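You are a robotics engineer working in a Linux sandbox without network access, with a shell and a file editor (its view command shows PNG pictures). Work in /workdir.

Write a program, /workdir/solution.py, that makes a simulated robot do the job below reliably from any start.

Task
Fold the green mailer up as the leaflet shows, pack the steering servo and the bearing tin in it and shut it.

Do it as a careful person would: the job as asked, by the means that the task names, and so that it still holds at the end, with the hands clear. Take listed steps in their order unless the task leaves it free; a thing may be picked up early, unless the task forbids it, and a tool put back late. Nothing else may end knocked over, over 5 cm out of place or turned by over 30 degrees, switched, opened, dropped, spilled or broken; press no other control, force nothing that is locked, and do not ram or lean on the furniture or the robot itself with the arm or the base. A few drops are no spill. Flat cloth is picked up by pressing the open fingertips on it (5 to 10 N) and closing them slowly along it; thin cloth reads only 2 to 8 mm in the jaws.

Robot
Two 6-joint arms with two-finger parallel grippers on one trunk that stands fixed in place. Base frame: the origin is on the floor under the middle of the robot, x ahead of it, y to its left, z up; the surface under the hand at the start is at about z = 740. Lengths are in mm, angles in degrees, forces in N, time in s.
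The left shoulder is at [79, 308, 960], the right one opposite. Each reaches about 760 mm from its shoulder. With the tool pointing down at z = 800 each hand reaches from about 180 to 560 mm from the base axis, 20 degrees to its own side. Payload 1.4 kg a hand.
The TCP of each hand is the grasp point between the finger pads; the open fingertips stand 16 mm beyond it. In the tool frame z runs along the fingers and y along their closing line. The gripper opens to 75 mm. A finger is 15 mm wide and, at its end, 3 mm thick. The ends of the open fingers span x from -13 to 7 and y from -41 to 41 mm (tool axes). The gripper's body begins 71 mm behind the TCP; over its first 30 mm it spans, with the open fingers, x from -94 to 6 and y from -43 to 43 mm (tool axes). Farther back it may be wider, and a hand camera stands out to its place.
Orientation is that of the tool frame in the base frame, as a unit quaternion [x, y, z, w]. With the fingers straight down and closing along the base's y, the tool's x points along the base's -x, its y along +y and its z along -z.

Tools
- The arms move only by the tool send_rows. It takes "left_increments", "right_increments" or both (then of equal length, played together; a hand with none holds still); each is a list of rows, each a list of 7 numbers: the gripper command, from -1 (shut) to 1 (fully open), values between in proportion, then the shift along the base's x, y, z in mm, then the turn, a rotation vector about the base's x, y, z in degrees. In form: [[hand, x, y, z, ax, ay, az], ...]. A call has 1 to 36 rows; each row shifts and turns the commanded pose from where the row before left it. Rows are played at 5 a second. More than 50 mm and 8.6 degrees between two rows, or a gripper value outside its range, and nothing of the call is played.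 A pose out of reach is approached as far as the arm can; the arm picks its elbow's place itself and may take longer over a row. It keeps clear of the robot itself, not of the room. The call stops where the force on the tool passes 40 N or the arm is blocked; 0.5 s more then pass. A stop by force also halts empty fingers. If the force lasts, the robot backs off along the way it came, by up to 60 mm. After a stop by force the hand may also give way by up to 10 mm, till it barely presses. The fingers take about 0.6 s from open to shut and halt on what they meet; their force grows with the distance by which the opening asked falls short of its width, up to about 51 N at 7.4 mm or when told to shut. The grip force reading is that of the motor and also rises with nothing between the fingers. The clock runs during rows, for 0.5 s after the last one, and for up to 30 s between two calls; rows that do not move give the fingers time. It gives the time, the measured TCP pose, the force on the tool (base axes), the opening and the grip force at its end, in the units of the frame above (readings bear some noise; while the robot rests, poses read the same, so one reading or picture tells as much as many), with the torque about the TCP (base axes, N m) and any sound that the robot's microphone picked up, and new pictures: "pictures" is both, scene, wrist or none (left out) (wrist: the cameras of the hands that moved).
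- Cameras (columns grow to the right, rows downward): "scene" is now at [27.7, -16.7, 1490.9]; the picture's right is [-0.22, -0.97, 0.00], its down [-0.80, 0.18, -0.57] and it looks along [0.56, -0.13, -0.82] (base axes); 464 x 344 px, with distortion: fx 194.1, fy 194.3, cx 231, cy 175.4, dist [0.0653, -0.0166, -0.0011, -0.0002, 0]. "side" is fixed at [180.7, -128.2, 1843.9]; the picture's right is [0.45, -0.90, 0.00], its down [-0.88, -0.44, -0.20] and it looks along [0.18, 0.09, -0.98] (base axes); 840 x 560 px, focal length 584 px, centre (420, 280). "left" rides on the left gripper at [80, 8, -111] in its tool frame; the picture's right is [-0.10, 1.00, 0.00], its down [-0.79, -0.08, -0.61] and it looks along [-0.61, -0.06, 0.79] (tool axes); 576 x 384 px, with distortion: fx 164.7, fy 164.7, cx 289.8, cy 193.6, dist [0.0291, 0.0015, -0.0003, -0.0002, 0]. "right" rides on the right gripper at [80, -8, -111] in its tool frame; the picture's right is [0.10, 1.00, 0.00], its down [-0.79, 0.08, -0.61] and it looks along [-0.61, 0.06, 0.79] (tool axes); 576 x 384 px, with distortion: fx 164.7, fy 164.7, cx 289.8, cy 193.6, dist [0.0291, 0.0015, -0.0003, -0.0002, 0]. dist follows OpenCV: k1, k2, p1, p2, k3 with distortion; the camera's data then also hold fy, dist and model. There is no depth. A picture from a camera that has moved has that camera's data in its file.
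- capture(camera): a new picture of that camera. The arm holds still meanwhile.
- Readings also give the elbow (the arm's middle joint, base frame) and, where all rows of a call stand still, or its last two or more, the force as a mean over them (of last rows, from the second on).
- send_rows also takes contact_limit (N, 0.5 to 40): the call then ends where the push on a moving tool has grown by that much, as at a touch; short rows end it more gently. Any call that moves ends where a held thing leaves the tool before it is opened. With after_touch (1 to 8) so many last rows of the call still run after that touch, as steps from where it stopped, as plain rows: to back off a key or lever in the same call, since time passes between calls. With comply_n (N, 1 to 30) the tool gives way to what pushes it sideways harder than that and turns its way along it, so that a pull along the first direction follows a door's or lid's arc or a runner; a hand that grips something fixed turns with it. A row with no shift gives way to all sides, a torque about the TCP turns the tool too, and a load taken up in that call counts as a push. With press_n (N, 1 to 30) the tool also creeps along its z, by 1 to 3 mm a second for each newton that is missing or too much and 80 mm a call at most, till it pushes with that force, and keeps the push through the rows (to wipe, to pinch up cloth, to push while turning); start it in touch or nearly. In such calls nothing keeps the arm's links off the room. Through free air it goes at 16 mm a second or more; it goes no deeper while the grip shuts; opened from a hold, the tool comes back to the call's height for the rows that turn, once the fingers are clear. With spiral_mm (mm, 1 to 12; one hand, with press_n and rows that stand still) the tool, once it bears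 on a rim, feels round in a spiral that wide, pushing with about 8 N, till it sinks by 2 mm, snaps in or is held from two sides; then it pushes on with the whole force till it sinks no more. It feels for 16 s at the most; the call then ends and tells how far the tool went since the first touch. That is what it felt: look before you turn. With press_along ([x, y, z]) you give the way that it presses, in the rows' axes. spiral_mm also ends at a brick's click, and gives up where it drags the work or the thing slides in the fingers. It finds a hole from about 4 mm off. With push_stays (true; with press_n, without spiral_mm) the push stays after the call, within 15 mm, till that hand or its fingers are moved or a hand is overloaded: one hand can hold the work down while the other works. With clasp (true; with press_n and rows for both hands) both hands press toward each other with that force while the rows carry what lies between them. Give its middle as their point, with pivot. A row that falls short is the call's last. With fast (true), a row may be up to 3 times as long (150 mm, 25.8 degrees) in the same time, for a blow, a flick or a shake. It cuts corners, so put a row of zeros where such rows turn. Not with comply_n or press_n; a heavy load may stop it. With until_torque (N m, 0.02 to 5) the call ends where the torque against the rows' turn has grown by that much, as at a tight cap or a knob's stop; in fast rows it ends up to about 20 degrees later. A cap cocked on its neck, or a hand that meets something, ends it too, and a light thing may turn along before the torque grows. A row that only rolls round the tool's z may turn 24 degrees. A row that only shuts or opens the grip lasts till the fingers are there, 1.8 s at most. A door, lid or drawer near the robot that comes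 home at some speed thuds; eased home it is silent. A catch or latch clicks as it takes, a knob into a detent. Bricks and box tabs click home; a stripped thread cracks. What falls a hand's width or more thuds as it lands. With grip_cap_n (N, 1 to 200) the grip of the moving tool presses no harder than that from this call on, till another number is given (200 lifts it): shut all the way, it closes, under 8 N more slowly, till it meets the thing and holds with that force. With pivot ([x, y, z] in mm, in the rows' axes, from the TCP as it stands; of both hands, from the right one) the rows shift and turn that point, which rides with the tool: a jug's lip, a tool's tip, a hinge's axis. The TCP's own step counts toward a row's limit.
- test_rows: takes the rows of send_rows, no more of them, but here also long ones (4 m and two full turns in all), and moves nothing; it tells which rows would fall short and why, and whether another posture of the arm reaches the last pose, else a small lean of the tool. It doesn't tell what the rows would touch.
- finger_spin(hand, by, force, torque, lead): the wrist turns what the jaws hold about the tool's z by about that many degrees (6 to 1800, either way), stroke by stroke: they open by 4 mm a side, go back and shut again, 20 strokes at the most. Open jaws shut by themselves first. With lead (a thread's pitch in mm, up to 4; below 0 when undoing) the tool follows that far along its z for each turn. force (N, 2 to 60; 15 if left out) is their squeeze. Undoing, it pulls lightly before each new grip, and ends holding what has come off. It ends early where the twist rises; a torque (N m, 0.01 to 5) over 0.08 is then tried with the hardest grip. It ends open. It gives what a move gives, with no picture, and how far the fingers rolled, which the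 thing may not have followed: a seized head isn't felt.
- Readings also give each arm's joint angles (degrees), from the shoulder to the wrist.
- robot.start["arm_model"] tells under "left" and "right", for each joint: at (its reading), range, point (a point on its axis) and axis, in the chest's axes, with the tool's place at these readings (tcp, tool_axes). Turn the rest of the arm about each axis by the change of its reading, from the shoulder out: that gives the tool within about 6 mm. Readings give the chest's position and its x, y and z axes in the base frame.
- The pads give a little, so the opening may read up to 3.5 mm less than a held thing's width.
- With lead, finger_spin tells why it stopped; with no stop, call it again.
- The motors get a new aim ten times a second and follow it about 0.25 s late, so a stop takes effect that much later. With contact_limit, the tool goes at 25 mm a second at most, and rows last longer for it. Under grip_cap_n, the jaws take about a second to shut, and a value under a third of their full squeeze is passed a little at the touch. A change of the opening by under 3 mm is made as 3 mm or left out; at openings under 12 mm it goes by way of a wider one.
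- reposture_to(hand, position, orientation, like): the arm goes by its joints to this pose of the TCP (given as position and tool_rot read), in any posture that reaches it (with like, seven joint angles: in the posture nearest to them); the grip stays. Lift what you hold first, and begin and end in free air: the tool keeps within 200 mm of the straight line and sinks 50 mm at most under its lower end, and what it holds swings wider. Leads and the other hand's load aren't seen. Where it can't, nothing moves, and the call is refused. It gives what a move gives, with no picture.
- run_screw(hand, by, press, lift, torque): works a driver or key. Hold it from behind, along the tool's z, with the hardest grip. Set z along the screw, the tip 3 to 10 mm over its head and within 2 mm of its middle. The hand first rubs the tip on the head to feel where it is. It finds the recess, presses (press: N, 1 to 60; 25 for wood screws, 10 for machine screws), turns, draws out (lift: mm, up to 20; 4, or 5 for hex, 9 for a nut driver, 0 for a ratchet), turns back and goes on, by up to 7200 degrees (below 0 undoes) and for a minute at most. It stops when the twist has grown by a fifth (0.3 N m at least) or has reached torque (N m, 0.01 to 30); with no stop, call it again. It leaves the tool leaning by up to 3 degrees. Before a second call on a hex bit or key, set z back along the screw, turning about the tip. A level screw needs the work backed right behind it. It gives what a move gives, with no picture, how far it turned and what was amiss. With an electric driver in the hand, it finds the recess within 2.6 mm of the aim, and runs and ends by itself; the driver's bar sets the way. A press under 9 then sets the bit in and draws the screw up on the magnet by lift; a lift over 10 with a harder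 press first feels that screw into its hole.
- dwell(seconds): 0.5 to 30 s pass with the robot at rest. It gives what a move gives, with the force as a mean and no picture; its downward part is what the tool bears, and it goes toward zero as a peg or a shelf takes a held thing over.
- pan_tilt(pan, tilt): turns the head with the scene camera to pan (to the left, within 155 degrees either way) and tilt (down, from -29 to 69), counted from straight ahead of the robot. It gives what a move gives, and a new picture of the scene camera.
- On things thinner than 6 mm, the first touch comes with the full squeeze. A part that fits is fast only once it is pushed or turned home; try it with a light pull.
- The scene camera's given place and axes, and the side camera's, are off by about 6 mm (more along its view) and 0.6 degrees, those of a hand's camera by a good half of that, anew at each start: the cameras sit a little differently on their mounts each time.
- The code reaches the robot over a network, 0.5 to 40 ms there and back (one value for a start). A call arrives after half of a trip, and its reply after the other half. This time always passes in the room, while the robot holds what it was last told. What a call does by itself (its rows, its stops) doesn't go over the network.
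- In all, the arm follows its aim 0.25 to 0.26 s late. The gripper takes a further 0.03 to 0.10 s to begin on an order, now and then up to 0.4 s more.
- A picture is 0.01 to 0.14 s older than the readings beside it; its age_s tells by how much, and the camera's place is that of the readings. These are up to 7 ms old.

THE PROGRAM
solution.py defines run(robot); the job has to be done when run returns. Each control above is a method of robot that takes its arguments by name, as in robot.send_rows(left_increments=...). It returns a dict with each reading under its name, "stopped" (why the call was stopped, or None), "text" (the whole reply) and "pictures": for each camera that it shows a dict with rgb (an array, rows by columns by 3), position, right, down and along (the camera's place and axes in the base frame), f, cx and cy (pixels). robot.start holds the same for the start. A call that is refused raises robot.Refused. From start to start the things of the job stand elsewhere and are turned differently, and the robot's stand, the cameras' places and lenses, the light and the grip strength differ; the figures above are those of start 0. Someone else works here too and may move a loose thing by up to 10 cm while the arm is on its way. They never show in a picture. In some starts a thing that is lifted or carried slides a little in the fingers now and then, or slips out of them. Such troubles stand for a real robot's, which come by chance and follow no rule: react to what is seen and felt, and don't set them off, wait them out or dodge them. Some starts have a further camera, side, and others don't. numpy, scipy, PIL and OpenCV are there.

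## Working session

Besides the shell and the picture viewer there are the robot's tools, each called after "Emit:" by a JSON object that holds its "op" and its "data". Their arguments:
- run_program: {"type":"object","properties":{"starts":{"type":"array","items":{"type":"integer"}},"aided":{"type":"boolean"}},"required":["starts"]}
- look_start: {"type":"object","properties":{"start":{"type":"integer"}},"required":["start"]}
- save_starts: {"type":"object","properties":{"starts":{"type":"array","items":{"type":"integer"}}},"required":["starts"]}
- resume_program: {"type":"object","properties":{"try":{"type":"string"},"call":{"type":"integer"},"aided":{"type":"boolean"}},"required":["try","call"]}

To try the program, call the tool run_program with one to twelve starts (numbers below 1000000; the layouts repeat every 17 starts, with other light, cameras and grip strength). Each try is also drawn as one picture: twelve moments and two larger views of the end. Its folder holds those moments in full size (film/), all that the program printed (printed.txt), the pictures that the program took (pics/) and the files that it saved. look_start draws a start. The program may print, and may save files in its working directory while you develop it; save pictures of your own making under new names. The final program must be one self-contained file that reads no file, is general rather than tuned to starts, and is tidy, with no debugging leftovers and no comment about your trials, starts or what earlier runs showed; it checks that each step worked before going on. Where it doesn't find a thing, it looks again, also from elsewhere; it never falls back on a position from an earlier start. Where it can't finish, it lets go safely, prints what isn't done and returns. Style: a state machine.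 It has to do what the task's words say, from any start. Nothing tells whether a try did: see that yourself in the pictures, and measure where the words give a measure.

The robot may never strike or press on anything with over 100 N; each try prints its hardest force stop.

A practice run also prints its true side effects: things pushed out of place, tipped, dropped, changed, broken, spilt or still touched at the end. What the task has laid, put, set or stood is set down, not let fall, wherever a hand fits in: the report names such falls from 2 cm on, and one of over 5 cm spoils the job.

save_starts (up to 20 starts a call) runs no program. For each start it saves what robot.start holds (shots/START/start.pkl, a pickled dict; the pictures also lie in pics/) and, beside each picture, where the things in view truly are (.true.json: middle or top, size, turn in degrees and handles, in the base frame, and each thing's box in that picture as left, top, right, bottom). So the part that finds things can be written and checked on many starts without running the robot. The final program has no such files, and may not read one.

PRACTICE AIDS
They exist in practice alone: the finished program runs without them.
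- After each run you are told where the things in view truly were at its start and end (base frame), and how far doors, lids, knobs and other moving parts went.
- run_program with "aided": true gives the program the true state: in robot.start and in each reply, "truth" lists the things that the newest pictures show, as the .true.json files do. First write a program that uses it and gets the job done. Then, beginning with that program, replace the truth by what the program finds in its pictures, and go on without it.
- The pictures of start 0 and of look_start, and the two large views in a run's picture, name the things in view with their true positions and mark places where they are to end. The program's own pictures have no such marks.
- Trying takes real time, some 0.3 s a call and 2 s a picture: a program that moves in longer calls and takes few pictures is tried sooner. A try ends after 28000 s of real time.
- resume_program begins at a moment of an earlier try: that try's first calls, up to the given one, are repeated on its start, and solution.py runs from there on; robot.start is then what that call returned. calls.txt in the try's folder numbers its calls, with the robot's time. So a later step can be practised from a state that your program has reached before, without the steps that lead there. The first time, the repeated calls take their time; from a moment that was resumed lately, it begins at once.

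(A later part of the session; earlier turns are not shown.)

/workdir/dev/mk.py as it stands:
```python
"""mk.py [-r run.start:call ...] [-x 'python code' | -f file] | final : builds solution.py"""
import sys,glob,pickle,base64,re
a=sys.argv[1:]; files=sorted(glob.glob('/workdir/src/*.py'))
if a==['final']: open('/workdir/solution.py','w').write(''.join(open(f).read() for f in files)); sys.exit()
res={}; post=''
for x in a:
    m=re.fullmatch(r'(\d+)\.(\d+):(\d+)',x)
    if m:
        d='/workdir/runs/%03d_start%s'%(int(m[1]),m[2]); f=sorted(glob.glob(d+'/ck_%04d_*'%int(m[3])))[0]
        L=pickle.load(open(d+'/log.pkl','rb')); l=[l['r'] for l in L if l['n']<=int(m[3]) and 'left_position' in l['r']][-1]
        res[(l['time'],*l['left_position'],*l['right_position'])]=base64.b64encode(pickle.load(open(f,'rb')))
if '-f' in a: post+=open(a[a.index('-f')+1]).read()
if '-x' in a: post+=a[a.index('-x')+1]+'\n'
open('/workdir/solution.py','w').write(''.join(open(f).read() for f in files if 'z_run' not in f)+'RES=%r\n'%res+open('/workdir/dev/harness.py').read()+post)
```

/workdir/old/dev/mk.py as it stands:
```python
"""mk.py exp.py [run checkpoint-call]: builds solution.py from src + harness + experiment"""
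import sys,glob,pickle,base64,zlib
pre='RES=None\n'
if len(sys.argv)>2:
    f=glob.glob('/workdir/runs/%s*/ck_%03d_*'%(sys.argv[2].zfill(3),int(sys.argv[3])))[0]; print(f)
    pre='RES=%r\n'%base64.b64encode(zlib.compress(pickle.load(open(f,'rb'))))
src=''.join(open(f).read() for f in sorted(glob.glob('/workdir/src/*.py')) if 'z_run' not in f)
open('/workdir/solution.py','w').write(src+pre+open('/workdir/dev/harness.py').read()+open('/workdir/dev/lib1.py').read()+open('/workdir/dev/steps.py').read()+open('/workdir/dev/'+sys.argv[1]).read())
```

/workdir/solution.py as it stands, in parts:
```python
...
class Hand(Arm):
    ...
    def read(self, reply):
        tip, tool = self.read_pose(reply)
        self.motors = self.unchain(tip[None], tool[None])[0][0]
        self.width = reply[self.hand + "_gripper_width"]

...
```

```bash
cd /workdir; cp -r src old/src_095
python3 dev/mk.py -x "
STOP=lambda job: job.tries['recover',]>=8
_fs=Rig.fall_short
def _f2(s,reply,rows): say('  !!',TAP.n,'(short)',TAP.log[-1]['at'],[v[7:] for k,v in reply.items() if 'out of reach' in k]); return _fs(s,reply,rows)
Rig.fall_short=_f2
"
```

```text
(no output)
```

Emit:
{"op": "run_program", "data": {"starts": [2009,2011,2014,2015,2016,2017,2018,2019,2020,2022], "aided": true}}

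```text
start 2009: the program ran to its end; ended at 1124 s after 511 calls; force stops 0; side effects: none; picture: runs/096_start2009/film.png
truly, at the start (base frame, mm): green mailer middle [306.0, 51.0, 741.0], turned -63.0 degrees; steering servo middle [428.0, 345.0, 750.0], turned -89.0 degrees; green mailer inside top [310.0, 52.0, 743.0], turned -63.0 degrees; bearing tin middle [385.0, -256.0, 748.0], turned -71.0 degrees; green mailer right front ear middle [285.0, -86.0, 741.0], turned to -0.0 degrees (shut 90.0, open 0.0); green mailer right wall top middle [377.0, -86.0, 741.0], turned to 0.0 degrees (shut 90.0, open 0.0); green mailer right outer wall middle [362.0, -56.0, 741.0], turned to -0.0 degrees (shut 90.0, open 0.0); green mailer left back ear middle [328.0, 187.0, 741.0], turned to 0.0 degrees (shut 90.0, open 0.0); green mailer left lid wing middle [407.0, 217.0, 741.0], turned to 0.0 degrees (shut 90.0, open 0.0); green mailer right inner wall middle [392.0, -114.0, 741.0], turned to 0.0 degrees (shut 90.0, open 0.0); green mailer left wall top middle [235.0, 187.0, 741.0], turned to 0.0 degrees (shut 90.0, open 0.0); green mailer left inner wall middle [221.0, 215.0, 741.0], turned to 0.0 degrees (shut 90.0, open 0.0); green mailer left outer wall middle [251.0, 157.0, 741.0], turned to -0.0 degrees (shut 90.0, open 0.0); green mailer front wall middle [232.0, 12.0, 741.0], turned to 0.0 degrees (shut 90.0, open 0.0); green mailer right back ear middle [430.0, -10.0, 741.0], turned to 0.0 degrees (shut 90.0, open 0.0); green mailer lid middle [453.0, 127.0, 741.0], turned to -0.0 degrees (shut 90.0, open 0.0)
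truly, at the end (base frame, mm): green mailer middle [393.0, 15.0, 741.0], turned -100.0 degrees; steering servo middle [406.0, 45.0, 753.0], turned -8.0 degrees; bearing tin middle [392.0, -14.0, 751.0], turned -98.0 degrees; green mailer left front ear middle [377.0, 106.0, 770.0], turned to 89.5 degrees (shut 90.0, open 0.0); green mailer left wall top middle [407.0, 101.0, 801.0], turned to 83.6 degrees (shut 90.0, open 0.0); green mailer left outer wall middle [408.0, 105.0, 771.0], turned to 89.6 degrees (shut 90.0, open 0.0); green mailer left inner wall middle [407.0, 98.0, 772.0], turned to 95.6 degrees (shut 90.0, open 0.0); green mailer right wall top middle [378.0, -72.0, 801.0], turned to 82.5 degrees (shut 90.0, open 0.0); green mailer left lid wing middle [407.0, 92.0, 777.0], turned to 94.3 degrees (shut 90.0, open 0.0); green mailer right front ear middle [348.0, -66.0, 770.0], turned to 89.5 degrees (shut 90.0, open 0.0); green mailer right outer wall middle [378.0, -75.0, 771.0], turned to 89.6 degrees (shut 90.0, open 0.0); green mailer right inner wall middle [379.0, -68.0, 772.0], turned to 96.7 degrees (shut 90.0, open 0.0); green mailer left back ear middle [437.0, 96.0, 769.0], turned to 89.5 degrees (shut 90.0, open 0.0)
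truly, parts that move: green mailer right front ear turns from 90 (shut) to 0 (open) degrees: -0 at the start, -16.5 to 141.5 on the way, 89.5 at the end; green mailer right wall top turns from 90 (shut) to 0 (open) degrees: 0 at the start, 0 to 91 on the way, 82.5 at the end; green mailer right outer wall turns from 90 (shut) to 0 (open) degrees: -0 at the start, -0.1 to 90.4 on the way, 89.6 at the end; green mailer left back ear turns from 90 (shut) to 0 (open) degrees: 0 at the start, -1 to 140.4 on the way, 89.5 at the end; green mailer left lid wing turns from 90 (shut) to 0 (open) degrees: 0 at the start, 0 to 157.7 on the way, 94.3 at the end; green mailer right inner wall turns from 90 (shut) to 0 (open) degrees: 0 at the start, 0 to 111.6 on the way, 96.7 at the end; green mailer left wall top turns from 90 (shut) to 0 (open) degrees: 0 at the start, -3.3 to 98.6 on the way, 83.6 at the end; green mailer left inner wall turns from 90 (shut) to 0 (open) degrees: 0 at the start, -1.2 to 110.2 on the way, 95.6 at the end
511 END done

start 2011: the program ran to its end; ended at 1235 s after 568 calls; force stops 0; side effects: none; picture: runs/096_start2011/film.png
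truly, at the start (base frame, mm): green mailer middle [265.0, 93.0, 741.0], turned -96.0 degrees; steering servo middle [334.0, 384.0, 750.0], turned -64.0 degrees; green mailer inside top [269.0, 93.0, 743.0], turned -96.0 degrees; bearing tin middle [353.0, -259.0, 748.0], turned -113.0 degrees; green mailer right wall top middle [249.0, -59.0, 741.0], turned to 0.0 degrees (shut 90.0, open 0.0); green mailer right inner wall middle [245.0, -91.0, 741.0], turned to 0.0 degrees (shut 90.0, open 0.0); green mailer right outer wall middle [252.0, -27.0, 741.0], turned to -0.0 degrees (shut 90.0, open 0.0); green mailer left back ear middle [358.0, 195.0, 741.0], turned to 0.0 degrees (shut 90.0, open 0.0); green mailer left outer wall middle [277.0, 213.0, 741.0], turned to -0.0 degrees (shut 90.0, open 0.0); green mailer left wall top middle [281.0, 246.0, 741.0], turned to 0.0 degrees (shut 90.0, open 0.0); green mailer right back ear middle [335.0, -26.0, 741.0], turned to 0.0 degrees (shut 90.0, open 0.0); green mailer left inner wall middle [284.0, 278.0, 741.0], turned to 0.0 degrees (shut 90.0, open 0.0); green mailer right front ear middle [171.0, -9.0, 741.0], turned to -0.0 degrees (shut 90.0, open 0.0); green mailer left lid wing middle [440.0, 177.0, 741.0], turned to 0.0 degrees (shut 90.0, open 0.0); green mailer left front ear middle [195.0, 212.0, 741.0], turned to -0.0 degrees (shut 90.0, open 0.0); green mailer back wall middle [348.0, 85.0, 741.0], turned to -0.0 degrees (shut 90.0, open 0.0)
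truly, at the end (base frame, mm): green mailer middle [401.0, 8.0, 741.0], turned -100.0 degrees; steering servo middle [413.0, 38.0, 753.0], turned -5.0 degrees; bearing tin middle [395.0, -21.0, 751.0], turned -170.0 degrees; orange phase lead middle [603.0, -409.0, 750.0]; green mailer right wall top middle [386.0, -78.0, 801.0], turned to 80.9 degrees (shut 90.0, open 0.0); green mailer left front ear middle [385.0, 100.0, 770.0], turned to 89.5 degrees (shut 90.0, open 0.0); blue phase lead middle [604.0, 467.0, 750.0]; green mailer left wall top middle [415.0, 95.0, 801.0], turned to 85.2 degrees (shut 90.0, open 0.0); green mailer right front ear middle [356.0, -73.0, 770.0], turned to 89.5 degrees (shut 90.0, open 0.0); green mailer right outer wall middle [386.0, -82.0, 771.0], turned to 89.6 degrees (shut 90.0, open 0.0); green mailer left outer wall middle [416.0, 98.0, 771.0], turned to 89.5 degrees (shut 90.0, open 0.0); green mailer right inner wall middle [387.0, -75.0, 773.0], turned to 98.3 degrees (shut 90.0, open 0.0); yellow phase lead middle [603.0, 557.0, 750.0]; green mailer left inner wall middle [414.0, 91.0, 772.0], turned to 94.1 degrees (shut 90.0, open 0.0); green mailer left lid wing middle [414.0, 85.0, 777.0], turned to 93.7 degrees (shut 90.0, open 0.0); second lead board middle [628.0, -409.0, 743.0], turned -90.0 degrees
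truly, parts that move: green mailer right wall top turns from 90 (shut) to 0 (open) degrees: 0 at the start, -2.5 to 87.2 on the way, 80.9 at the end; green mailer right inner wall turns from 90 (shut) to 0 (open) degrees: 0 at the start, -0.8 to 111.5 on the way, 98.3 at the end; green mailer right outer wall turns from 90 (shut) to 0 (open) degrees: -0 at the start, -0.1 to 90.4 on the way, 89.6 at the end; green mailer left back ear turns from 90 (shut) to 0 (open) degrees: 0 at the start, -0.9 to 139.2 on the way, 89.5 at the end; green mailer left outer wall turns from 90 (shut) to 0 (open) degrees: -0 at the start, -0 to 90.4 on the way, 89.5 at the end; green mailer left wall top turns from 90 (shut) to 0 (open) degrees: 0 at the start, 0 to 99.4 on the way, 85.2 at the end; green mailer right back ear turns from 90 (shut) to 0 (open) degrees: 0 at the start, -10 to 139.7 on the way, 89.5 at the end; green mailer left inner wall turns from 90 (shut) to 0 (open) degrees: 0 at the start, 0 to 109.9 on the way, 94.1 at the end
568 END done

start 2014: the program ran to its end; ended at 1231 s after 567 calls; force stops 0; side effects: none; picture: runs/096_start2014/film.png
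truly, at the start (base frame, mm): green mailer middle [407.0, -181.0, 741.0], turned -108.0 degrees; steering servo middle [484.0, 186.0, 750.0], turned -83.0 degrees; green mailer inside top [410.0, -183.0, 743.0], turned -108.0 degrees; bearing tin middle [458.0, -413.0, 748.0], turned -96.0 degrees; green mailer right inner wall middle [351.0, -358.0, 741.0], turned to 0.0 degrees (shut 90.0, open 0.0); green mailer right wall top middle [360.0, -328.0, 741.0], turned to 0.0 degrees (shut 90.0, open 0.0); green mailer right outer wall middle [370.0, -296.0, 741.0], turned to -0.0 degrees (shut 90.0, open 0.0); green mailer right front ear middle [295.0, -263.0, 741.0], turned to -0.0 degrees (shut 90.0, open 0.0); green mailer right back ear middle [451.0, -312.0, 741.0], turned to 0.0 degrees (shut 90.0, open 0.0); yellow phase lead middle [703.0, 407.0, 750.0]; green mailer right lid wing middle [534.0, -328.0, 741.0], turned to 0.0 degrees (shut 90.0, open 0.0)
truly, at the end (base frame, mm): green mailer middle [400.0, 18.0, 741.0], turned -102.0 degrees; steering servo middle [407.0, 46.0, 753.0], turned -8.0 degrees; green mailer inside top [404.0, 18.0, 743.0], turned -102.0 degrees; bearing tin middle [398.0, -11.0, 751.0], turned -118.0 degrees; green mailer left front ear middle [388.0, 111.0, 770.0], turned to 89.5 degrees (shut 90.0, open 0.0); green mailer left wall top middle [418.0, 104.0, 801.0], turned to 85.2 degrees (shut 90.0, open 0.0); green mailer left outer wall middle [419.0, 108.0, 771.0], turned to 89.5 degrees (shut 90.0, open 0.0); green mailer left inner wall middle [417.0, 101.0, 772.0], turned to 94.1 degrees (shut 90.0, open 0.0); green mailer left lid wing middle [417.0, 94.0, 777.0], turned to 95.2 degrees (shut 90.0, open 0.0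); green mailer right wall top middle [382.0, -67.0, 801.0], turned to 80.9 degrees (shut 90.0, open 0.0); green mailer right outer wall middle [381.0, -71.0, 771.0], turned to 89.6 degrees (shut 90.0, open 0.0); green mailer right front ear middle [352.0, -61.0, 770.0], turned to 89.5 degrees (shut 90.0, open 0.0); green mailer left back ear middle [447.0, 98.0, 769.0], turned to 89.5 degrees (shut 90.0, open 0.0); green mailer right inner wall middle [383.0, -64.0, 773.0], turned to 98.3 degrees (shut 90.0, open 0.0)
truly, parts that move: green mailer right inner wall turns from 90 (shut) to 0 (open) degrees: 0 at the start, -0.5 to 111.9 on the way, 98.3 at the end; green mailer right wall top turns from 90 (shut) to 0 (open) degrees: 0 at the start, -6.8 to 87.1 on the way, 80.9 at the end; green mailer right outer wall turns from 90 (shut) to 0 (open) degrees: -0 at the start, -0.3 to 90.4 on the way, 89.6 at the end; green mailer right front ear turns from 90 (shut) to 0 (open) degrees: -0 at the start, -13.3 to 143.6 on the way, 89.5 at the end; green mailer right back ear turns from 90 (shut) to 0 (open) degrees: 0 at the start, -10.7 to 138.8 on the way, 89.5 at the end; green mailer right lid wing turns from 90 (shut) to 0 (open) degrees: 0 at the start, 0 to 157.7 on the way, 94.3 at the end; green mailer front wall turns from 90 (shut) to 0 (open) degrees: 0 at the start, 0 to 141.3 on the way, 89.2 at the end; green mailer back wall turns from 90 (shut) to 0 (open) degrees: -0 at the start, -0 to 91.3 on the way, 91.2 at the end
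567 END done

start 2015: the program ran to its end; ended at 1312 s after 634 calls; force stops 0; side effects: none; picture: runs/096_start2015/film.png
truly, at the start (base frame, mm): green mailer middle [479.0, 57.0, 741.0], turned -84.0 degrees; steering servo middle [495.0, 321.0, 750.0], turned -89.0 degrees; green mailer inside top [483.0, 58.0, 743.0], turned -84.0 degrees; bearing tin middle [527.0, -296.0, 748.0], turned -124.0 degrees; green mailer right front ear middle [410.0, -62.0, 741.0], turned to -0.0 degrees (shut 90.0, open 0.0); green mailer front wall middle [397.0, 48.0, 741.0], turned to 0.0 degrees (shut 90.0, open 0.0); green mailer right outer wall middle [493.0, -62.0, 741.0], turned to -0.0 degrees (shut 90.0, open 0.0); green mailer right wall top middle [497.0, -95.0, 741.0], turned to 0.0 degrees (shut 90.0, open 0.0); green mailer right inner wall middle [500.0, -127.0, 741.0], turned to 0.0 degrees (shut 90.0, open 0.0); green mailer left front ear middle [385.0, 159.0, 741.0], turned to -0.0 degrees (shut 90.0, open 0.0); green mailer right back ear middle [574.0, -44.0, 741.0], turned to 0.0 degrees (shut 90.0, open 0.0); green mailer back wall middle [563.0, 67.0, 741.0], turned to -0.0 degrees (shut 90.0, open 0.0); green mailer left outer wall middle [466.0, 177.0, 741.0], turned to -0.0 degrees (shut 90.0, open 0.0); green mailer left wall top middle [462.0, 210.0, 741.0], turned to 0.0 degrees (shut 90.0, open 0.0); green mailer right lid wing middle [656.0, -24.0, 741.0], turned to 0.0 degrees (shut 90.0, open 0.0); green mailer left inner wall middle [459.0, 242.0, 741.0], turned to 0.0 degrees (shut 90.0, open 0.0)
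truly, at the end (base frame, mm): green mailer middle [394.0, 10.0, 741.0], turned -99.0 degrees; steering servo middle [403.0, 41.0, 753.0], turned -7.0 degrees; green mailer inside top [398.0, 10.0, 743.0], turned -99.0 degrees; bearing tin middle [391.0, -16.0, 751.0], turned -124.0 degrees; green mailer left front ear middle [378.0, 102.0, 770.0], turned to 89.5 degrees (shut 90.0, open 0.0); green mailer left wall top middle [409.0, 97.0, 801.0], turned to 84.6 degrees (shut 90.0, open 0.0); green mailer right wall top middle [380.0, -76.0, 801.0], turned to 83.1 degrees (shut 90.0, open 0.0); green mailer left outer wall middle [409.0, 100.0, 771.0], turned to 89.5 degrees (shut 90.0, open 0.0); green mailer right front ear middle [350.0, -71.0, 770.0], turned to 89.5 degrees (shut 90.0, open 0.0); green mailer right outer wall middle [379.0, -79.0, 771.0], turned to 89.6 degrees (shut 90.0, open 0.0); green mailer left inner wall middle [408.0, 93.0, 772.0], turned to 94.7 degrees (shut 90.0, open 0.0); green mailer left lid wing middle [408.0, 87.0, 777.0], turned to 94.8 degrees (shut 90.0, open 0.0); green mailer right inner wall middle [381.0, -72.0, 772.0], turned to 96.1 degrees (shut 90.0, open 0.0); green mailer right lid wing middle [382.0, -67.0, 777.0], turned to 93.1 degrees (shut 90.0, open 0.0); green mailer right back ear middle [409.0, -81.0, 769.0], turned to 89.5 degrees (shut 90.0, open 0.0); green mailer left back ear middle [438.0, 92.0, 769.0], turned to 89.5 degrees (shut 90.0, open 0.0)
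truly, parts that move: green mailer right front ear turns from 90 (shut) to 0 (open) degrees: -0 at the start, -15.6 to 143.3 on the way, 89.5 at the end; green mailer front wall turns from 90 (shut) to 0 (open) degrees: 0 at the start, 0 to 142.1 on the way, 89.2 at the end; green mailer right outer wall turns from 90 (shut) to 0 (open) degrees: -0 at the start, -0 to 90.4 on the way, 89.6 at the end; green mailer right wall top turns from 90 (shut) to 0 (open) degrees: 0 at the start, 0 to 90.4 on the way, 83.1 at the end; green mailer right inner wall turns from 90 (shut) to 0 (open) degrees: 0 at the start, 0 to 111.3 on the way, 96.1 at the end; green mailer left front ear turns from 90 (shut) to 0 (open) degrees: -0 at the start, -15.6 to 145.5 on the way, 89.5 at the end; green mailer right back ear turns from 90 (shut) to 0 (open) degrees: 0 at the start, -11.9 to 137.8 on the way, 89.5 at the end; green mailer back wall turns from 90 (shut) to 0 (open) degrees: -0 at the start, -0.1 to 91.3 on the way, 91.2 at the end
634 END done

start 2016: the program ran to its end; ended at 1177 s after 542 calls; force stops 0; side effects: none; picture: runs/096_start2016/film.png
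truly, at the start (base frame, mm): green mailer middle [473.0, -131.0, 741.0], turned -64.0 degrees; steering servo middle [536.0, 174.0, 750.0], turned -95.0 degrees; green mailer inside top [477.0, -129.0, 743.0], turned -64.0 degrees; bearing tin middle [562.0, -459.0, 748.0], turned -107.0 degrees; green mailer right front ear middle [449.0, -267.0, 741.0], turned to -0.0 degrees (shut 90.0, open 0.0); green mailer left inner wall middle [391.0, 36.0, 741.0], turned to 0.0 degrees (shut 90.0, open 0.0); green mailer front wall middle [399.0, -168.0, 741.0], turned to 0.0 degrees (shut 90.0, open 0.0)
truly, at the end (base frame, mm): green mailer middle [392.0, 7.0, 741.0], turned -98.0 degrees; steering servo middle [402.0, 38.0, 753.0], turned -5.0 degrees; green mailer inside top [396.0, 6.0, 743.0], turned -98.0 degrees; bearing tin middle [388.0, -22.0, 751.0], turned -115.0 degrees; green mailer left front ear middle [373.0, 98.0, 770.0], turned to 89.5 degrees (shut 90.0, open 0.0); green mailer left wall top middle [404.0, 94.0, 801.0], turned to 81.3 degrees (shut 90.0, open 0.0); green mailer right wall top middle [380.0, -80.0, 801.0], turned to 78.8 degrees (shut 90.0, open 0.0); green mailer left outer wall middle [404.0, 97.0, 771.0], turned to 89.6 degrees (shut 90.0, open 0.0); green mailer right front ear middle [350.0, -76.0, 770.0], turned to 89.5 degrees (shut 90.0, open 0.0); green mailer left inner wall middle [403.0, 90.0, 773.0], turned to 97.9 degrees (shut 90.0, open 0.0); green mailer right outer wall middle [380.0, -83.0, 771.0], turned to 89.6 degrees (shut 90.0, open 0.0); green mailer left lid wing middle [403.0, 84.0, 777.0], turned to 94.9 degrees (shut 90.0, open 0.0); green mailer right inner wall middle [381.0, -76.0, 773.0],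 turned to 100.4 degrees (shut 90.0, open 0.0); green mailer right lid wing middle [382.0, -70.0, 777.0], turned to 94.0 degrees (shut 90.0, open 0.0); green mailer right back ear middle [410.0, -84.0, 769.0], turned to 89.5 degrees (shut 90.0, open 0.0); green mailer left back ear middle [433.0, 90.0, 769.0], turned to 89.5 degrees (shut 90.0, open 0.0)
truly, parts that move: green mailer right front ear turns from 90 (shut) to 0 (open) degrees: -0 at the start, -12.5 to 139.8 on the way, 89.5 at the end; green mailer left inner wall turns from 90 (shut) to 0 (open) degrees: 0 at the start, -1.4 to 110.5 on the way, 97.9 at the end; green mailer front wall turns from 90 (shut) to 0 (open) degrees: 0 at the start, 0 to 140.8 on the way, 89.2 at the end; green mailer right wall top turns from 90 (shut) to 0 (open) degrees: 0 at the start, 0 to 85.5 on the way, 78.8 at the end; green mailer right inner wall turns from 90 (shut) to 0 (open) degrees: 0 at the start, 0 to 113.3 on the way, 100.4 at the end; green mailer right outer wall turns from 90 (shut) to 0 (open) degrees: -0 at the start, -0 to 90.4 on the way, 89.6 at the end; green mailer left front ear turns from 90 (shut) to 0 (open) degrees: -0 at the start, -12.5 to 143.2 on the way, 89.5 at the end; green mailer left outer wall turns from 90 (shut) to 0 (open) degrees: -0 at the start, -3.3 to 90.4 on the way, 89.6 at the end
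542 END done

start 2017: the program ran to its end; ended at 1147 s after 516 calls; force stops 0; side effects: none; picture: runs/096_start2017/film.png
truly, at the start (base frame, mm): green mailer middle [440.0, 125.0, 741.0], turned -70.0 degrees; steering servo middle [480.0, 342.0, 750.0], turned -82.0 degrees; green mailer inside top [443.0, 126.0, 743.0], turned -70.0 degrees; bearing tin middle [436.0, -275.0, 748.0], turned -84.0 degrees; green mailer left inner wall middle [377.0, 300.0, 741.0], turned to 0.0 degrees (shut 90.0, open 0.0); green mailer left wall top middle [388.0, 269.0, 741.0], turned to 0.0 degrees (shut 90.0, open 0.0); orange phase lead middle [703.0, -408.0, 750.0]; green mailer left outer wall middle [399.0, 238.0, 741.0], turned to -0.0 degrees (shut 90.0, open 0.0); green mailer left front ear middle [325.0, 202.0, 741.0], turned to -0.0 degrees (shut 90.0, open 0.0); second lead board middle [728.0, -409.0, 743.0], turned -90.0 degrees; green mailer left back ear middle [479.0, 257.0, 741.0], turned to 0.0 degrees (shut 90.0, open 0.0)
truly, at the end (base frame, mm): green mailer middle [400.0, 3.0, 741.0], turned -97.0 degrees; steering servo middle [408.0, 31.0, 753.0], turned -4.0 degrees; green mailer inside top [404.0, 3.0, 743.0], turned -97.0 degrees; bearing tin middle [399.0, -27.0, 751.0], turned -93.0 degrees; green mailer left front ear middle [380.0, 94.0, 770.0], turned to 89.5 degrees (shut 90.0, open 0.0); green mailer left wall top middle [410.0, 90.0, 801.0], turned to 84.2 degrees (shut 90.0, open 0.0); green mailer right wall top middle [389.0, -84.0, 801.0], turned to 79.8 degrees (shut 90.0, open 0.0); green mailer right front ear middle [359.0, -80.0, 770.0], turned to 89.5 degrees (shut 90.0, open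 0.0); green mailer left outer wall middle [411.0, 94.0, 771.0], turned to 89.6 degrees (shut 90.0, open 0.0); green mailer right outer wall middle [389.0, -87.0, 771.0], turned to 89.6 degrees (shut 90.0, open 0.0); green mailer left inner wall middle [410.0, 87.0, 772.0], turned to 95.1 degrees (shut 90.0, open 0.0); green mailer left lid wing middle [410.0, 80.0, 777.0], turned to 95.6 degrees (shut 90.0, open 0.0); green mailer right inner wall middle [390.0, -80.0, 773.0], turned to 99.4 degrees (shut 90.0, open 0.0); green mailer right lid wing middle [391.0, -75.0, 777.0], turned to 91.5 degrees (shut 90.0, open 0.0); green mailer right back ear middle [419.0, -87.0, 769.0], turned to 89.5 degrees (shut 90.0, open 0.0)
truly, parts that move: green mailer left inner wall turns from 90 (shut) to 0 (open) degrees: 0 at the start, -0.5 to 110.8 on the way, 95.1 at the end; green mailer left wall top turns from 90 (shut) to 0 (open) degrees: 0 at the start, -4.9 to 98.3 on the way, 84.2 at the end; green mailer left outer wall turns from 90 (shut) to 0 (open) degrees: -0 at the start, -0.1 to 90.4 on the way, 89.6 at the end; green mailer left front ear turns from 90 (shut) to 0 (open) degrees: -0 at the start, -20.4 to 144.2 on the way, 89.5 at the end; green mailer left back ear turns from 90 (shut) to 0 (open) degrees: 0 at the start, -1 to 141.1 on the way, 89.5 at the end; green mailer left lid wing turns from 90 (shut) to 0 (open) degrees: 0 at the start, 0 to 159.9 on the way, 95.6 at the end; green mailer front wall turns from 90 (shut) to 0 (open) degrees: 0 at the start, 0 to 143.7 on the way, 89.3 at the end; green mailer back wall turns from 90 (shut) to 0 (open) degrees: -0 at the start, -0 to 91.3 on the way, 91.1 at the end
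516 END done

start 2018: the program ran to its end; ended at 1190 s after 543 calls; force stops 0; side effects: none; picture: runs/096_start2018/film.png
truly, at the start (base frame, mm): green mailer middle [471.0, 0.0, 741.0], turned -78.0 degrees; steering servo middle [559.0, 279.0, 750.0], turned -104.0 degrees; green mailer inside top [475.0, 1.0, 743.0], turned -78.0 degrees; bearing tin middle [525.0, -394.0, 748.0], turned -75.0 degrees; green mailer left inner wall middle [432.0, 181.0, 741.0], turned to 0.0 degrees (shut 90.0, open 0.0); green mailer left wall top middle [439.0, 150.0, 741.0], turned to 0.0 degrees (shut 90.0, open 0.0); green mailer right inner wall middle [510.0, -182.0, 741.0], turned to 0.0 degrees (shut 90.0, open 0.0); green mailer left front ear middle [367.0, 91.0, 741.0], turned to -0.0 degrees (shut 90.0, open 0.0)
truly, at the end (base frame, mm): green mailer middle [395.0, 11.0, 741.0], turned -97.0 degrees; steering servo middle [411.0, 38.0, 753.0], turned 175.0 degrees; green mailer inside top [399.0, 10.0, 743.0], turned -97.0 degrees; bearing tin middle [397.0, -18.0, 751.0], turned -85.0 degrees; green mailer left front ear middle [375.0, 102.0, 770.0], turned to 89.5 degrees (shut 90.0, open 0.0); green mailer left wall top middle [406.0, 98.0, 801.0], turned to 84.4 degrees (shut 90.0, open 0.0); green mailer right wall top middle [385.0, -76.0, 801.0], turned to 76.8 degrees (shut 90.0, open 0.0); green mailer left outer wall middle [406.0, 101.0, 771.0], turned to 89.6 degrees (shut 90.0, open 0.0); green mailer right front ear middle [355.0, -73.0, 770.0], turned to 89.5 degrees (shut 90.0, open 0.0); green mailer left inner wall middle [405.0, 94.0, 772.0], turned to 94.9 degrees (shut 90.0, open 0.0); green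 mailer right outer wall middle [385.0, -79.0, 771.0], turned to 89.7 degrees (shut 90.0, open 0.0); green mailer left lid wing middle [405.0, 88.0, 777.0], turned to 93.9 degrees (shut 90.0, open 0.0); green mailer right inner wall middle [386.0, -72.0, 773.0], turned to 102.3 degrees (shut 90.0, open 0.0); green mailer right lid wing middle [387.0, -66.0, 777.0], turned to 94.5 degrees (shut 90.0, open 0.0); green mailer right back ear middle [415.0, -80.0, 769.0], turned to 89.5 degrees (shut 90.0, open 0.0); green mailer left back ear middle [435.0, 94.0, 769.0], turned to 89.5 degrees (shut 90.0, open 0.0)
truly, parts that move: green mailer left inner wall turns from 90 (shut) to 0 (open) degrees: 0 at the start, -0.9 to 110.3 on the way, 94.9 at the end; green mailer left wall top turns from 90 (shut) to 0 (open) degrees: 0 at the start, -2.7 to 98.6 on the way, 84.4 at the end; green mailer right inner wall turns from 90 (shut) to 0 (open) degrees: 0 at the start, 0 to 112.2 on the way, 102.3 at the end; green mailer left front ear turns from 90 (shut) to 0 (open) degrees: -0 at the start, -15.8 to 146.2 on the way, 89.5 at the end; green mailer right front ear turns from 90 (shut) to 0 (open) degrees: -0 at the start, -15.8 to 142.6 on the way, 89.5 at the end; green mailer right wall top turns from 90 (shut) to 0 (open) degrees: 0 at the start, -0.1 to 82.6 on the way, 76.8 at the end; green mailer left outer wall turns from 90 (shut) to 0 (open) degrees: -0 at the start, -4.1 to 90.4 on the way, 89.6 at the end; green mailer front wall turns from 90 (shut) to 0 (open) degrees: 0 at the start, 0 to 142.1 on the way, 89.3 at the end
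543 END done

start 2019: the program ran to its end; ended at 1212 s after 571 calls; force stops 0; side effects: none; picture: runs/096_start2019/film.png
truly, at the start (base frame, mm): green mailer middle [279.0, 63.0, 741.0], turned -78.0 degrees; steering servo middle [380.0, 336.0, 750.0], turned -76.0 degrees; green mailer inside top [283.0, 64.0, 743.0], turned -78.0 degrees; bearing tin middle [379.0, -312.0, 748.0], turned -120.0 degrees; green mailer right wall top middle [310.0, -87.0, 741.0], turned to 0.0 degrees (shut 90.0, open 0.0); green mailer right inner wall middle [317.0, -118.0, 741.0], turned to 0.0 degrees (shut 90.0, open 0.0); green mailer right outer wall middle [304.0, -55.0, 741.0], turned to -0.0 degrees (shut 90.0, open 0.0); green mailer right back ear middle [382.0, -29.0, 741.0], turned to 0.0 degrees (shut 90.0, open 0.0); green mailer right front ear middle [221.0, -62.0, 741.0], turned to -0.0 degrees (shut 90.0, open 0.0); green mailer left back ear middle [336.0, 189.0, 741.0], turned to 0.0 degrees (shut 90.0, open 0.0); green mailer left outer wall middle [254.0, 181.0, 741.0], turned to -0.0 degrees (shut 90.0, open 0.0); green mailer back wall middle [361.0, 81.0, 741.0], turned to -0.0 degrees (shut 90.0, open 0.0); green mailer left wall top middle [247.0, 213.0, 741.0], turned to 0.0 degrees (shut 90.0, open 0.0); green mailer right lid wing middle [462.0, -2.0, 741.0], turned to 0.0 degrees (shut 90.0, open 0.0); green mailer left inner wall middle [241.0, 245.0, 741.0], turned to 0.0 degrees (shut 90.0, open 0.0); green mailer left front ear middle [176.0, 155.0, 741.0], turned to -0.0 degrees (shut 90.0, open 0.0)
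truly, at the end (base frame, mm): green mailer middle [393.0, 12.0, 741.0], turned -101.0 degrees; bearing tin middle [394.0, -14.0, 751.0], turned -132.0 degrees; green mailer left front ear middle [380.0, 104.0, 770.0], turned to 89.5 degrees (shut 90.0, open 0.0); green mailer left wall top middle [410.0, 98.0, 801.0], turned to 85.4 degrees (shut 90.0, open 0.0); green mailer right wall top middle [377.0, -74.0, 801.0], turned to 81.5 degrees (shut 90.0, open 0.0); green mailer left outer wall middle [410.0, 101.0, 771.0], turned to 89.5 degrees (shut 90.0, open 0.0); orange phase lead middle [603.0, -409.0, 750.0]; blue phase lead middle [604.0, 467.0, 750.0]; green mailer left inner wall middle [409.0, 94.0, 772.0], turned to 93.9 degrees (shut 90.0, open 0.0); green mailer left lid wing middle [409.0, 87.0, 777.0], turned to 96.5 degrees (shut 90.0, open 0.0); green mailer right front ear middle [347.0, -69.0, 770.0], turned to 89.5 degrees (shut 90.0, open 0.0); green mailer right outer wall middle [376.0, -78.0, 771.0], turned to 89.6 degrees (shut 90.0, open 0.0); green mailer right inner wall middle [378.0, -71.0, 773.0], turned to 97.7 degrees (shut 90.0, open 0.0); yellow phase lead middle [603.0, 557.0, 750.0]; green mailer left back ear middle [439.0, 92.0, 769.0], turned to 89.5 degrees (shut 90.0, open 0.0)
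truly, parts that move: green mailer right wall top turns from 90 (shut) to 0 (open) degrees: 0 at the start, 0 to 88.8 on the way, 81.5 at the end; green mailer right inner wall turns from 90 (shut) to 0 (open) degrees: 0 at the start, 0 to 111.6 on the way, 97.7 at the end; green mailer right outer wall turns from 90 (shut) to 0 (open) degrees: -0 at the start, -0 to 90.4 on the way, 89.6 at the end; green mailer right back ear turns from 90 (shut) to 0 (open) degrees: 0 at the start, -11.9 to 138.6 on the way, 89.5 at the end; green mailer right front ear turns from 90 (shut) to 0 (open) degrees: -0 at the start, -16.4 to 139.7 on the way, 89.5 at the end; green mailer left back ear turns from 90 (shut) to 0 (open) degrees: 0 at the start, -0.9 to 144.1 on the way, 89.5 at the end; green mailer left outer wall turns from 90 (shut) to 0 (open) degrees: -0 at the start, -0.1 to 90.4 on the way, 89.5 at the end; green mailer back wall turns from 90 (shut) to 0 (open) degrees: -0 at the start, -0 to 91.3 on the way, 91.2 at the end
571 END done

start 2020: the program ran to its end; ended at 1189 s after 568 calls; force stops 0; side effects: none; picture: runs/096_start2020/film.png
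truly, at the start (base frame, mm): green mailer middle [299.0, -5.0, 741.0], turned -118.0 degrees; steering servo middle [337.0, 377.0, 750.0], turned -106.0 degrees; green mailer inside top [302.0, -7.0, 743.0], turned -118.0 degrees; bearing tin middle [358.0, -277.0, 748.0], turned -97.0 degrees; green mailer right back ear middle [320.0, -142.0, 741.0], turned to 0.0 degrees (shut 90.0, open 0.0); green mailer right outer wall middle [243.0, -112.0, 741.0], turned to -0.0 degrees (shut 90.0, open 0.0); green mailer right wall top middle [227.0, -141.0, 741.0], turned to 0.0 degrees (shut 90.0, open 0.0); green mailer back wall middle [373.0, -44.0, 741.0], turned to -0.0 degrees (shut 90.0, open 0.0); green mailer right lid wing middle [399.0, -172.0, 741.0], turned to 0.0 degrees (shut 90.0, open 0.0); green mailer right inner wall middle [213.0, -170.0, 741.0], turned to 0.0 degrees (shut 90.0, open 0.0); green mailer lid middle [445.0, -82.0, 741.0], turned to -0.0 degrees (shut 90.0, open 0.0); green mailer right front ear middle [174.0, -66.0, 741.0], turned to -0.0 degrees (shut 90.0, open 0.0); green mailer left front ear middle [278.0, 131.0, 741.0], turned to -0.0 degrees (shut 90.0, open 0.0); green mailer left wall top middle [370.0, 130.0, 741.0], turned to 0.0 degrees (shut 90.0, open 0.0); green mailer left outer wall middle [355.0, 101.0, 741.0], turned to -0.0 degrees (shut 90.0, open 0.0); green mailer left inner wall middle [385.0, 159.0, 741.0], turned to 0.0 degrees (shut 90.0, open 0.0)
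truly, at the end (base frame, mm): green mailer middle [408.0, 6.0, 741.0], turned -96.0 degrees; steering servo middle [419.0, 31.0, 753.0], turned 176.0 degrees; green mailer inside top [412.0, 5.0, 743.0], turned -96.0 degrees; bearing tin middle [405.0, -23.0, 751.0], turned -150.0 degrees; green mailer left front ear middle [388.0, 96.0, 770.0], turned to 89.5 degrees (shut 90.0, open 0.0); orange phase lead middle [603.0, -409.0, 750.0]; green mailer left wall top middle [418.0, 93.0, 801.0], turned to 84.3 degrees (shut 90.0, open 0.0); blue phase lead middle [604.0, 467.0, 750.0]; green mailer right wall top middle [399.0, -82.0, 801.0], turned to 80.1 degrees (shut 90.0, open 0.0); green mailer left outer wall middle [418.0, 96.0, 771.0], turned to 89.6 degrees (shut 90.0, open 0.0); green mailer right front ear middle [368.0, -78.0, 770.0], turned to 89.5 degrees (shut 90.0, open 0.0); yellow phase lead middle [603.0, 557.0, 750.0]; green mailer left inner wall middle [418.0, 89.0, 772.0], turned to 94.9 degrees (shut 90.0, open 0.0); green mailer right outer wall middle [398.0, -85.0, 771.0], turned to 89.6 degrees (shut 90.0, open 0.0); green mailer left lid wing middle [418.0, 83.0, 777.0], turned to 95.1 degrees (shut 90.0, open 0.0); green mailer right inner wall middle [399.0, -78.0, 773.0], turned to 99.1 degrees (shut 90.0, open 0.0)
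truly, parts that move: green mailer right back ear turns from 90 (shut) to 0 (open) degrees: 0 at the start, -10.8 to 135.9 on the way, 89.5 at the end; green mailer right outer wall turns from 90 (shut) to 0 (open) degrees: -0 at the start, -0.4 to 90.4 on the way, 89.6 at the end; green mailer right wall top turns from 90 (shut) to 0 (open) degrees: 0 at the start, -2.6 to 88.1 on the way, 80.1 at the end; green mailer back wall turns from 90 (shut) to 0 (open) degrees: -0 at the start, -0.1 to 91.3 on the way, 91.2 at the end; green mailer right lid wing turns from 90 (shut) to 0 (open) degrees: 0 at the start, 0 to 158 on the way, 94.5 at the end; green mailer right inner wall turns from 90 (shut) to 0 (open) degrees: 0 at the start, -0.9 to 111.5 on the way, 99.1 at the end; green mailer lid turns from 90 (shut) to 0 (open) degrees: -0 at the start, -0.9 to 91.3 on the way, 91.3 at the end; green mailer right front ear turns from 90 (shut) to 0 (open) degrees: -0 at the start, -15.7 to 144.6 on the way, 89.5 at the end
568 END done

start 2022: the program ran to its end; ended at 1101 s after 497 calls; force stops 0; side effects: none; picture: runs/096_start2022/film.png
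truly, at the start (base frame, mm): green mailer middle [246.0, -22.0, 741.0], turned -122.0 degrees; steering servo middle [349.0, 315.0, 750.0], turned -114.0 degrees; green mailer inside top [249.0, -24.0, 743.0], turned -122.0 degrees; bearing tin middle [337.0, -327.0, 748.0], turned -58.0 degrees; green mailer left wall top middle [328.0, 108.0, 741.0], turned to 0.0 degrees (shut 90.0, open 0.0); green mailer left inner wall middle [345.0, 135.0, 741.0], turned to 0.0 degrees (shut 90.0, open 0.0); green mailer left outer wall middle [310.0, 80.0, 741.0], turned to -0.0 degrees (shut 90.0, open 0.0); green mailer left front ear middle [236.0, 116.0, 741.0], turned to -0.0 degrees (shut 90.0, open 0.0); green mailer right lid wing middle [332.0, -196.0, 741.0], turned to 0.0 degrees (shut 90.0, open 0.0); green mailer left back ear middle [375.0, 28.0, 741.0], turned to 0.0 degrees (shut 90.0, open 0.0); green mailer right back ear middle [256.0, -160.0, 741.0], turned to 0.0 degrees (shut 90.0, open 0.0); green mailer lid middle [386.0, -110.0, 741.0], turned to -0.0 degrees (shut 90.0, open 0.0); green mailer tuck flap middle [452.0, -152.0, 741.0], turned to -0.0 degrees (shut 90.0, open 0.0); green mailer front wall middle [176.0, 23.0, 741.0], turned to 0.0 degrees (shut 90.0, open 0.0); green mailer back wall middle [317.0, -67.0, 741.0], turned to -0.0 degrees (shut 90.0, open 0.0); green mailer left lid wing middle [440.0, -25.0, 741.0], turned to 0.0 degrees (shut 90.0, open 0.0)
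truly, at the end (base frame, mm): green mailer middle [388.0, 9.0, 741.0], turned -97.0 degrees; steering servo middle [399.0, 37.0, 753.0], turned 176.0 degrees; green mailer inside top [392.0, 9.0, 743.0], turned -97.0 degrees; bearing tin middle [389.0, -19.0, 751.0], turned -115.0 degrees; green mailer left front ear middle [368.0, 100.0, 770.0], turned to 89.5 degrees (shut 90.0, open 0.0); green mailer left wall top middle [399.0, 96.0, 801.0], turned to 84.6 degrees (shut 90.0, open 0.0); green mailer right wall top middle [377.0, -78.0, 801.0], turned to 82.2 degrees (shut 90.0, open 0.0); orange phase lead middle [603.0, -459.0, 750.0]; green mailer left outer wall middle [399.0, 100.0, 771.0], turned to 89.5 degrees (shut 90.0, open 0.0); blue phase lead middle [604.0, 417.0, 750.0]; green mailer right outer wall middle [377.0, -81.0, 771.0], turned to 89.6 degrees (shut 90.0, open 0.0); yellow phase lead middle [603.0, 507.0, 750.0]; green mailer left inner wall middle [398.0, 93.0, 772.0], turned to 94.7 degrees (shut 90.0, open 0.0); green mailer left lid wing middle [398.0, 87.0, 777.0], turned to 93.0 degrees (shut 90.0, open 0.0); green mailer right inner wall middle [378.0, -74.0, 772.0], turned to 97.0 degrees (shut 90.0, open 0.0); green mailer right lid wing middle [379.0, -69.0, 777.0], turned to 92.7 degrees (shut 90.0, open 0.0)
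truly, parts that move: green mailer left wall top turns from 90 (shut) to 0 (open) degrees: 0 at the start, 0 to 98.8 on the way, 84.6 at the end; green mailer left inner wall turns from 90 (shut) to 0 (open) degrees: 0 at the start, 0 to 110.9 on the way, 94.7 at the end; green mailer left outer wall turns from 90 (shut) to 0 (open) degrees: -0 at the start, -0 to 90.4 on the way, 89.5 at the end; green mailer left front ear turns from 90 (shut) to 0 (open) degrees: -0 at the start, -13 to 143.2 on the way, 89.5 at the end; green mailer right lid wing turns from 90 (shut) to 0 (open) degrees: 0 at the start, 0 to 155.2 on the way, 92.7 at the end; green mailer left back ear turns from 90 (shut) to 0 (open) degrees: 0 at the start, -0.6 to 139.6 on the way, 89.5 at the end; green mailer right back ear turns from 90 (shut) to 0 (open) degrees: 0 at the start, -11 to 138.1 on the way, 89.5 at the end; green mailer lid turns from 90 (shut) to 0 (open) degrees: -0 at the start, -0.1 to 91.4 on the way, 91.3 at the end
497 END done
```

```bash
cd /workdir; python3 dev/mk.py final; python3 dev/sum.py 96
```

```text
start2009 0:learn T190-640 46:clearS 64:clearB 82:slide 94:spin 113:spin 134:cfront 149:ffront 167:cback 183:raise_back 205:shift 222:fback [lid=13(-12) e(-1,-0)] 238:shift 255:fearsR 280:fearsL 304:sideR 345:sideL 379:fwingR 398:fwingL 415:packS 438:packB 458:ctuck 478:shut 511:END done
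start2011 0:learn T175-570 46:clearS 63:clearB 81:slide 93:spin 116:slide 127:spin 148:cfront 164:ffront 185:ffront 205:cback 219:raise_back 239:shift 259:shift 275:fback [lid=12(-11) e(-0,-0)] 292:shift 305:fearsR 330:fearsL 361:sideR 399:sideL 433:fwingR 454:fwingL 471:packS 494:packB 519:ctuck 535:shut 568:END done
start2014 0:learn T200-675 44:clearS 61:slide 73:spin 98:spin 118:spin 143:cfront 157:ffront 176:cback 192:raise_back [wR=0(-8) e(3,2)] 213:shift 227:fback [lid=12(-11) e(2,0)] 242:shift 256:fearsR 278:fearsL 308:sideR 349:sideL 
   !!369 make_side: the left side flap still lies flat
   369:recover 378:sideL 412:fwingR 429:fwingL 446:packS 465:packB 
   !!475 pack: the bearing tin isn't in the jaws
   475:recover 484:seekB 490:packB 514:ctuck 534:shut 567:END done
start2015 0:learn T255-765 46:clearS 62:clearB 
   !!74 clear: the bearing tin isn't in the jaws
   74:recover 83:seekB 89:clearB 104:slide 115:spin 138:slide 149:spin 167:spin 188:cfront 204:spin 223:slide 236:ffront 255:cback 270:raise_back 294:shift 314:fback [lid=19(-11) e(-2,0)] 330:shift 345:fearsR 367:fearsL 397:sideR 438:sideL 473:fwingR 494:fwingL 511:packS 
   !!525 pack: the steering servo isn't in the jaws
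   525:recover 534:seekS 540:packS 562:packB [b 75 0.43] 582:ctuck 600:shut 634:END done
start2016 0:learn T295-810 42:clearS 59:slide 73:slide 84:spin 107:spin 127:spin 148:cfront 164:ffront 181:cback 198:raise_back 218:shift 232:fback [lid=14(-11) e(-1,0)] 247:shift 261:fearsR 292:fearsL 317:sideR 360:sideL 397:fwingR 414:fwingL 431:packS 469:packB 492:ctuck [wL=95(-10) e(-0,-0)] 509:shut [wL=95(-10) e(-0,-0)] 542:END done
start2017 0:learn T205-720 42:clearS 60:clearB 76:slide 87:spin 106:spin 125:slide 137:cfront 153:ffront 171:cback 189:raise_back 210:shift 224:fback [lid=12(-11) e(0,-1)] 239:shift 252:fearsR 278:fearsL 302:sideR 347:sideL 382:fwingR 399:fwingL 417:packS 442:packB 465:ctuck 483:shut 516:END done
start2018 0:learn T300-775 44:clearS 62:clearB 80:slide 93:spin 110:spin 131:slide 142:slide 153:cfront 167:ffront 187:cback 201:raise_back 226:shift 242:fback [lid=15(-11) e(-1,1)] 258:shift 270:fearsR 296:fearsL 324:sideR 376:sideL 410:fwingR 429:fwingL 446:packS 468:packB 492:ctuck 509:shut 543:END done
start2019 0:learn T190-625 46:clearS 61:clearB 79:slide 92:slide 103:spin 121:spin 142:slide 154:slide 165:spin 187:cfront 201:ffront 221:cback 238:raise_back 259:shift 274:fback [lid=13(-12) e(0,0)] 291:shift 304:fearsR 329:fearsL 361:sideR 398:sideL 436:fwingR 454:fwingL 471:packS 495:packB 516:ctuck 535:shut 571:END done
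start2020 0:learn T185-570 46:clearS 71:clearB 89:spin 113:slide 124:slide 137:spin 157:cfront 173:ffront 192:cback 210:raise_back [wR=0(-8) e(0,-1)] 232:shift 252:shift 266:fback [lid=17(-11) e(-0,-0)] 284:shift 297:fearsR 325:fearsL 351:sideR 392:sideL 430:fwingR 448:fwingL 465:packS 491:packB 514:ctuck 531:shut 568:END done
start2022 0:learn T190-585 46:clearS 61:clearB 79:slide 91:spin 113:slide 124:cfront 138:ffront 156:cback 174:raise_back 193:shift 205:fback [lid=19(-11) e(-1,1)] 224:shift 236:fearsR 262:fearsL 288:sideR 326:sideL 364:fwingR 382:fwingL 399:packS 421:packB 445:ctuck 462:shut 497:END done
```

```bash
cd /workdir && python3 dev/mk.py final && wc -l solution.py && awk 'length>120' solution.py | wc -l && grep -n -i -E "truth|debug|TRACE|STOP\b|open\(|imwrite|pickle|start [0-9]|run [0-9]{2,}|trial" solution.py | head -20; python3 -m pyflakes solution.py 2>&1 | head; python3 -c "import ast;ast.parse(open('solution.py').read())"
```

```text
2072 solution.py
0
722:        """Takes the pose that is read for the one commanded, as the robot does after a stop."""
765:    def trace(self, ways, pace, swing):
840:        """Notes a reply's readings and sounds. A stop is trouble."""
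856:        traces = {hand: hand.trace(ways, pace, swing) for hand, ways in paths.items()}
857:        count = max(len(q) for q, _, _ in traces.values())
858:        self.play({hand: hand.command(*[np.concatenate([part, part[[-1] * (count - len(part))]]) for part in trace])
859:                   for hand, trace in traces.items()}, **options)
885:        """After a harmless stop, has a hand that is at rest take up its push again."""
1040:            middles, radii = hand.balls(*hand.trace(ways, 20, 7)[:2])
python3.13: No module named pyflakes
```

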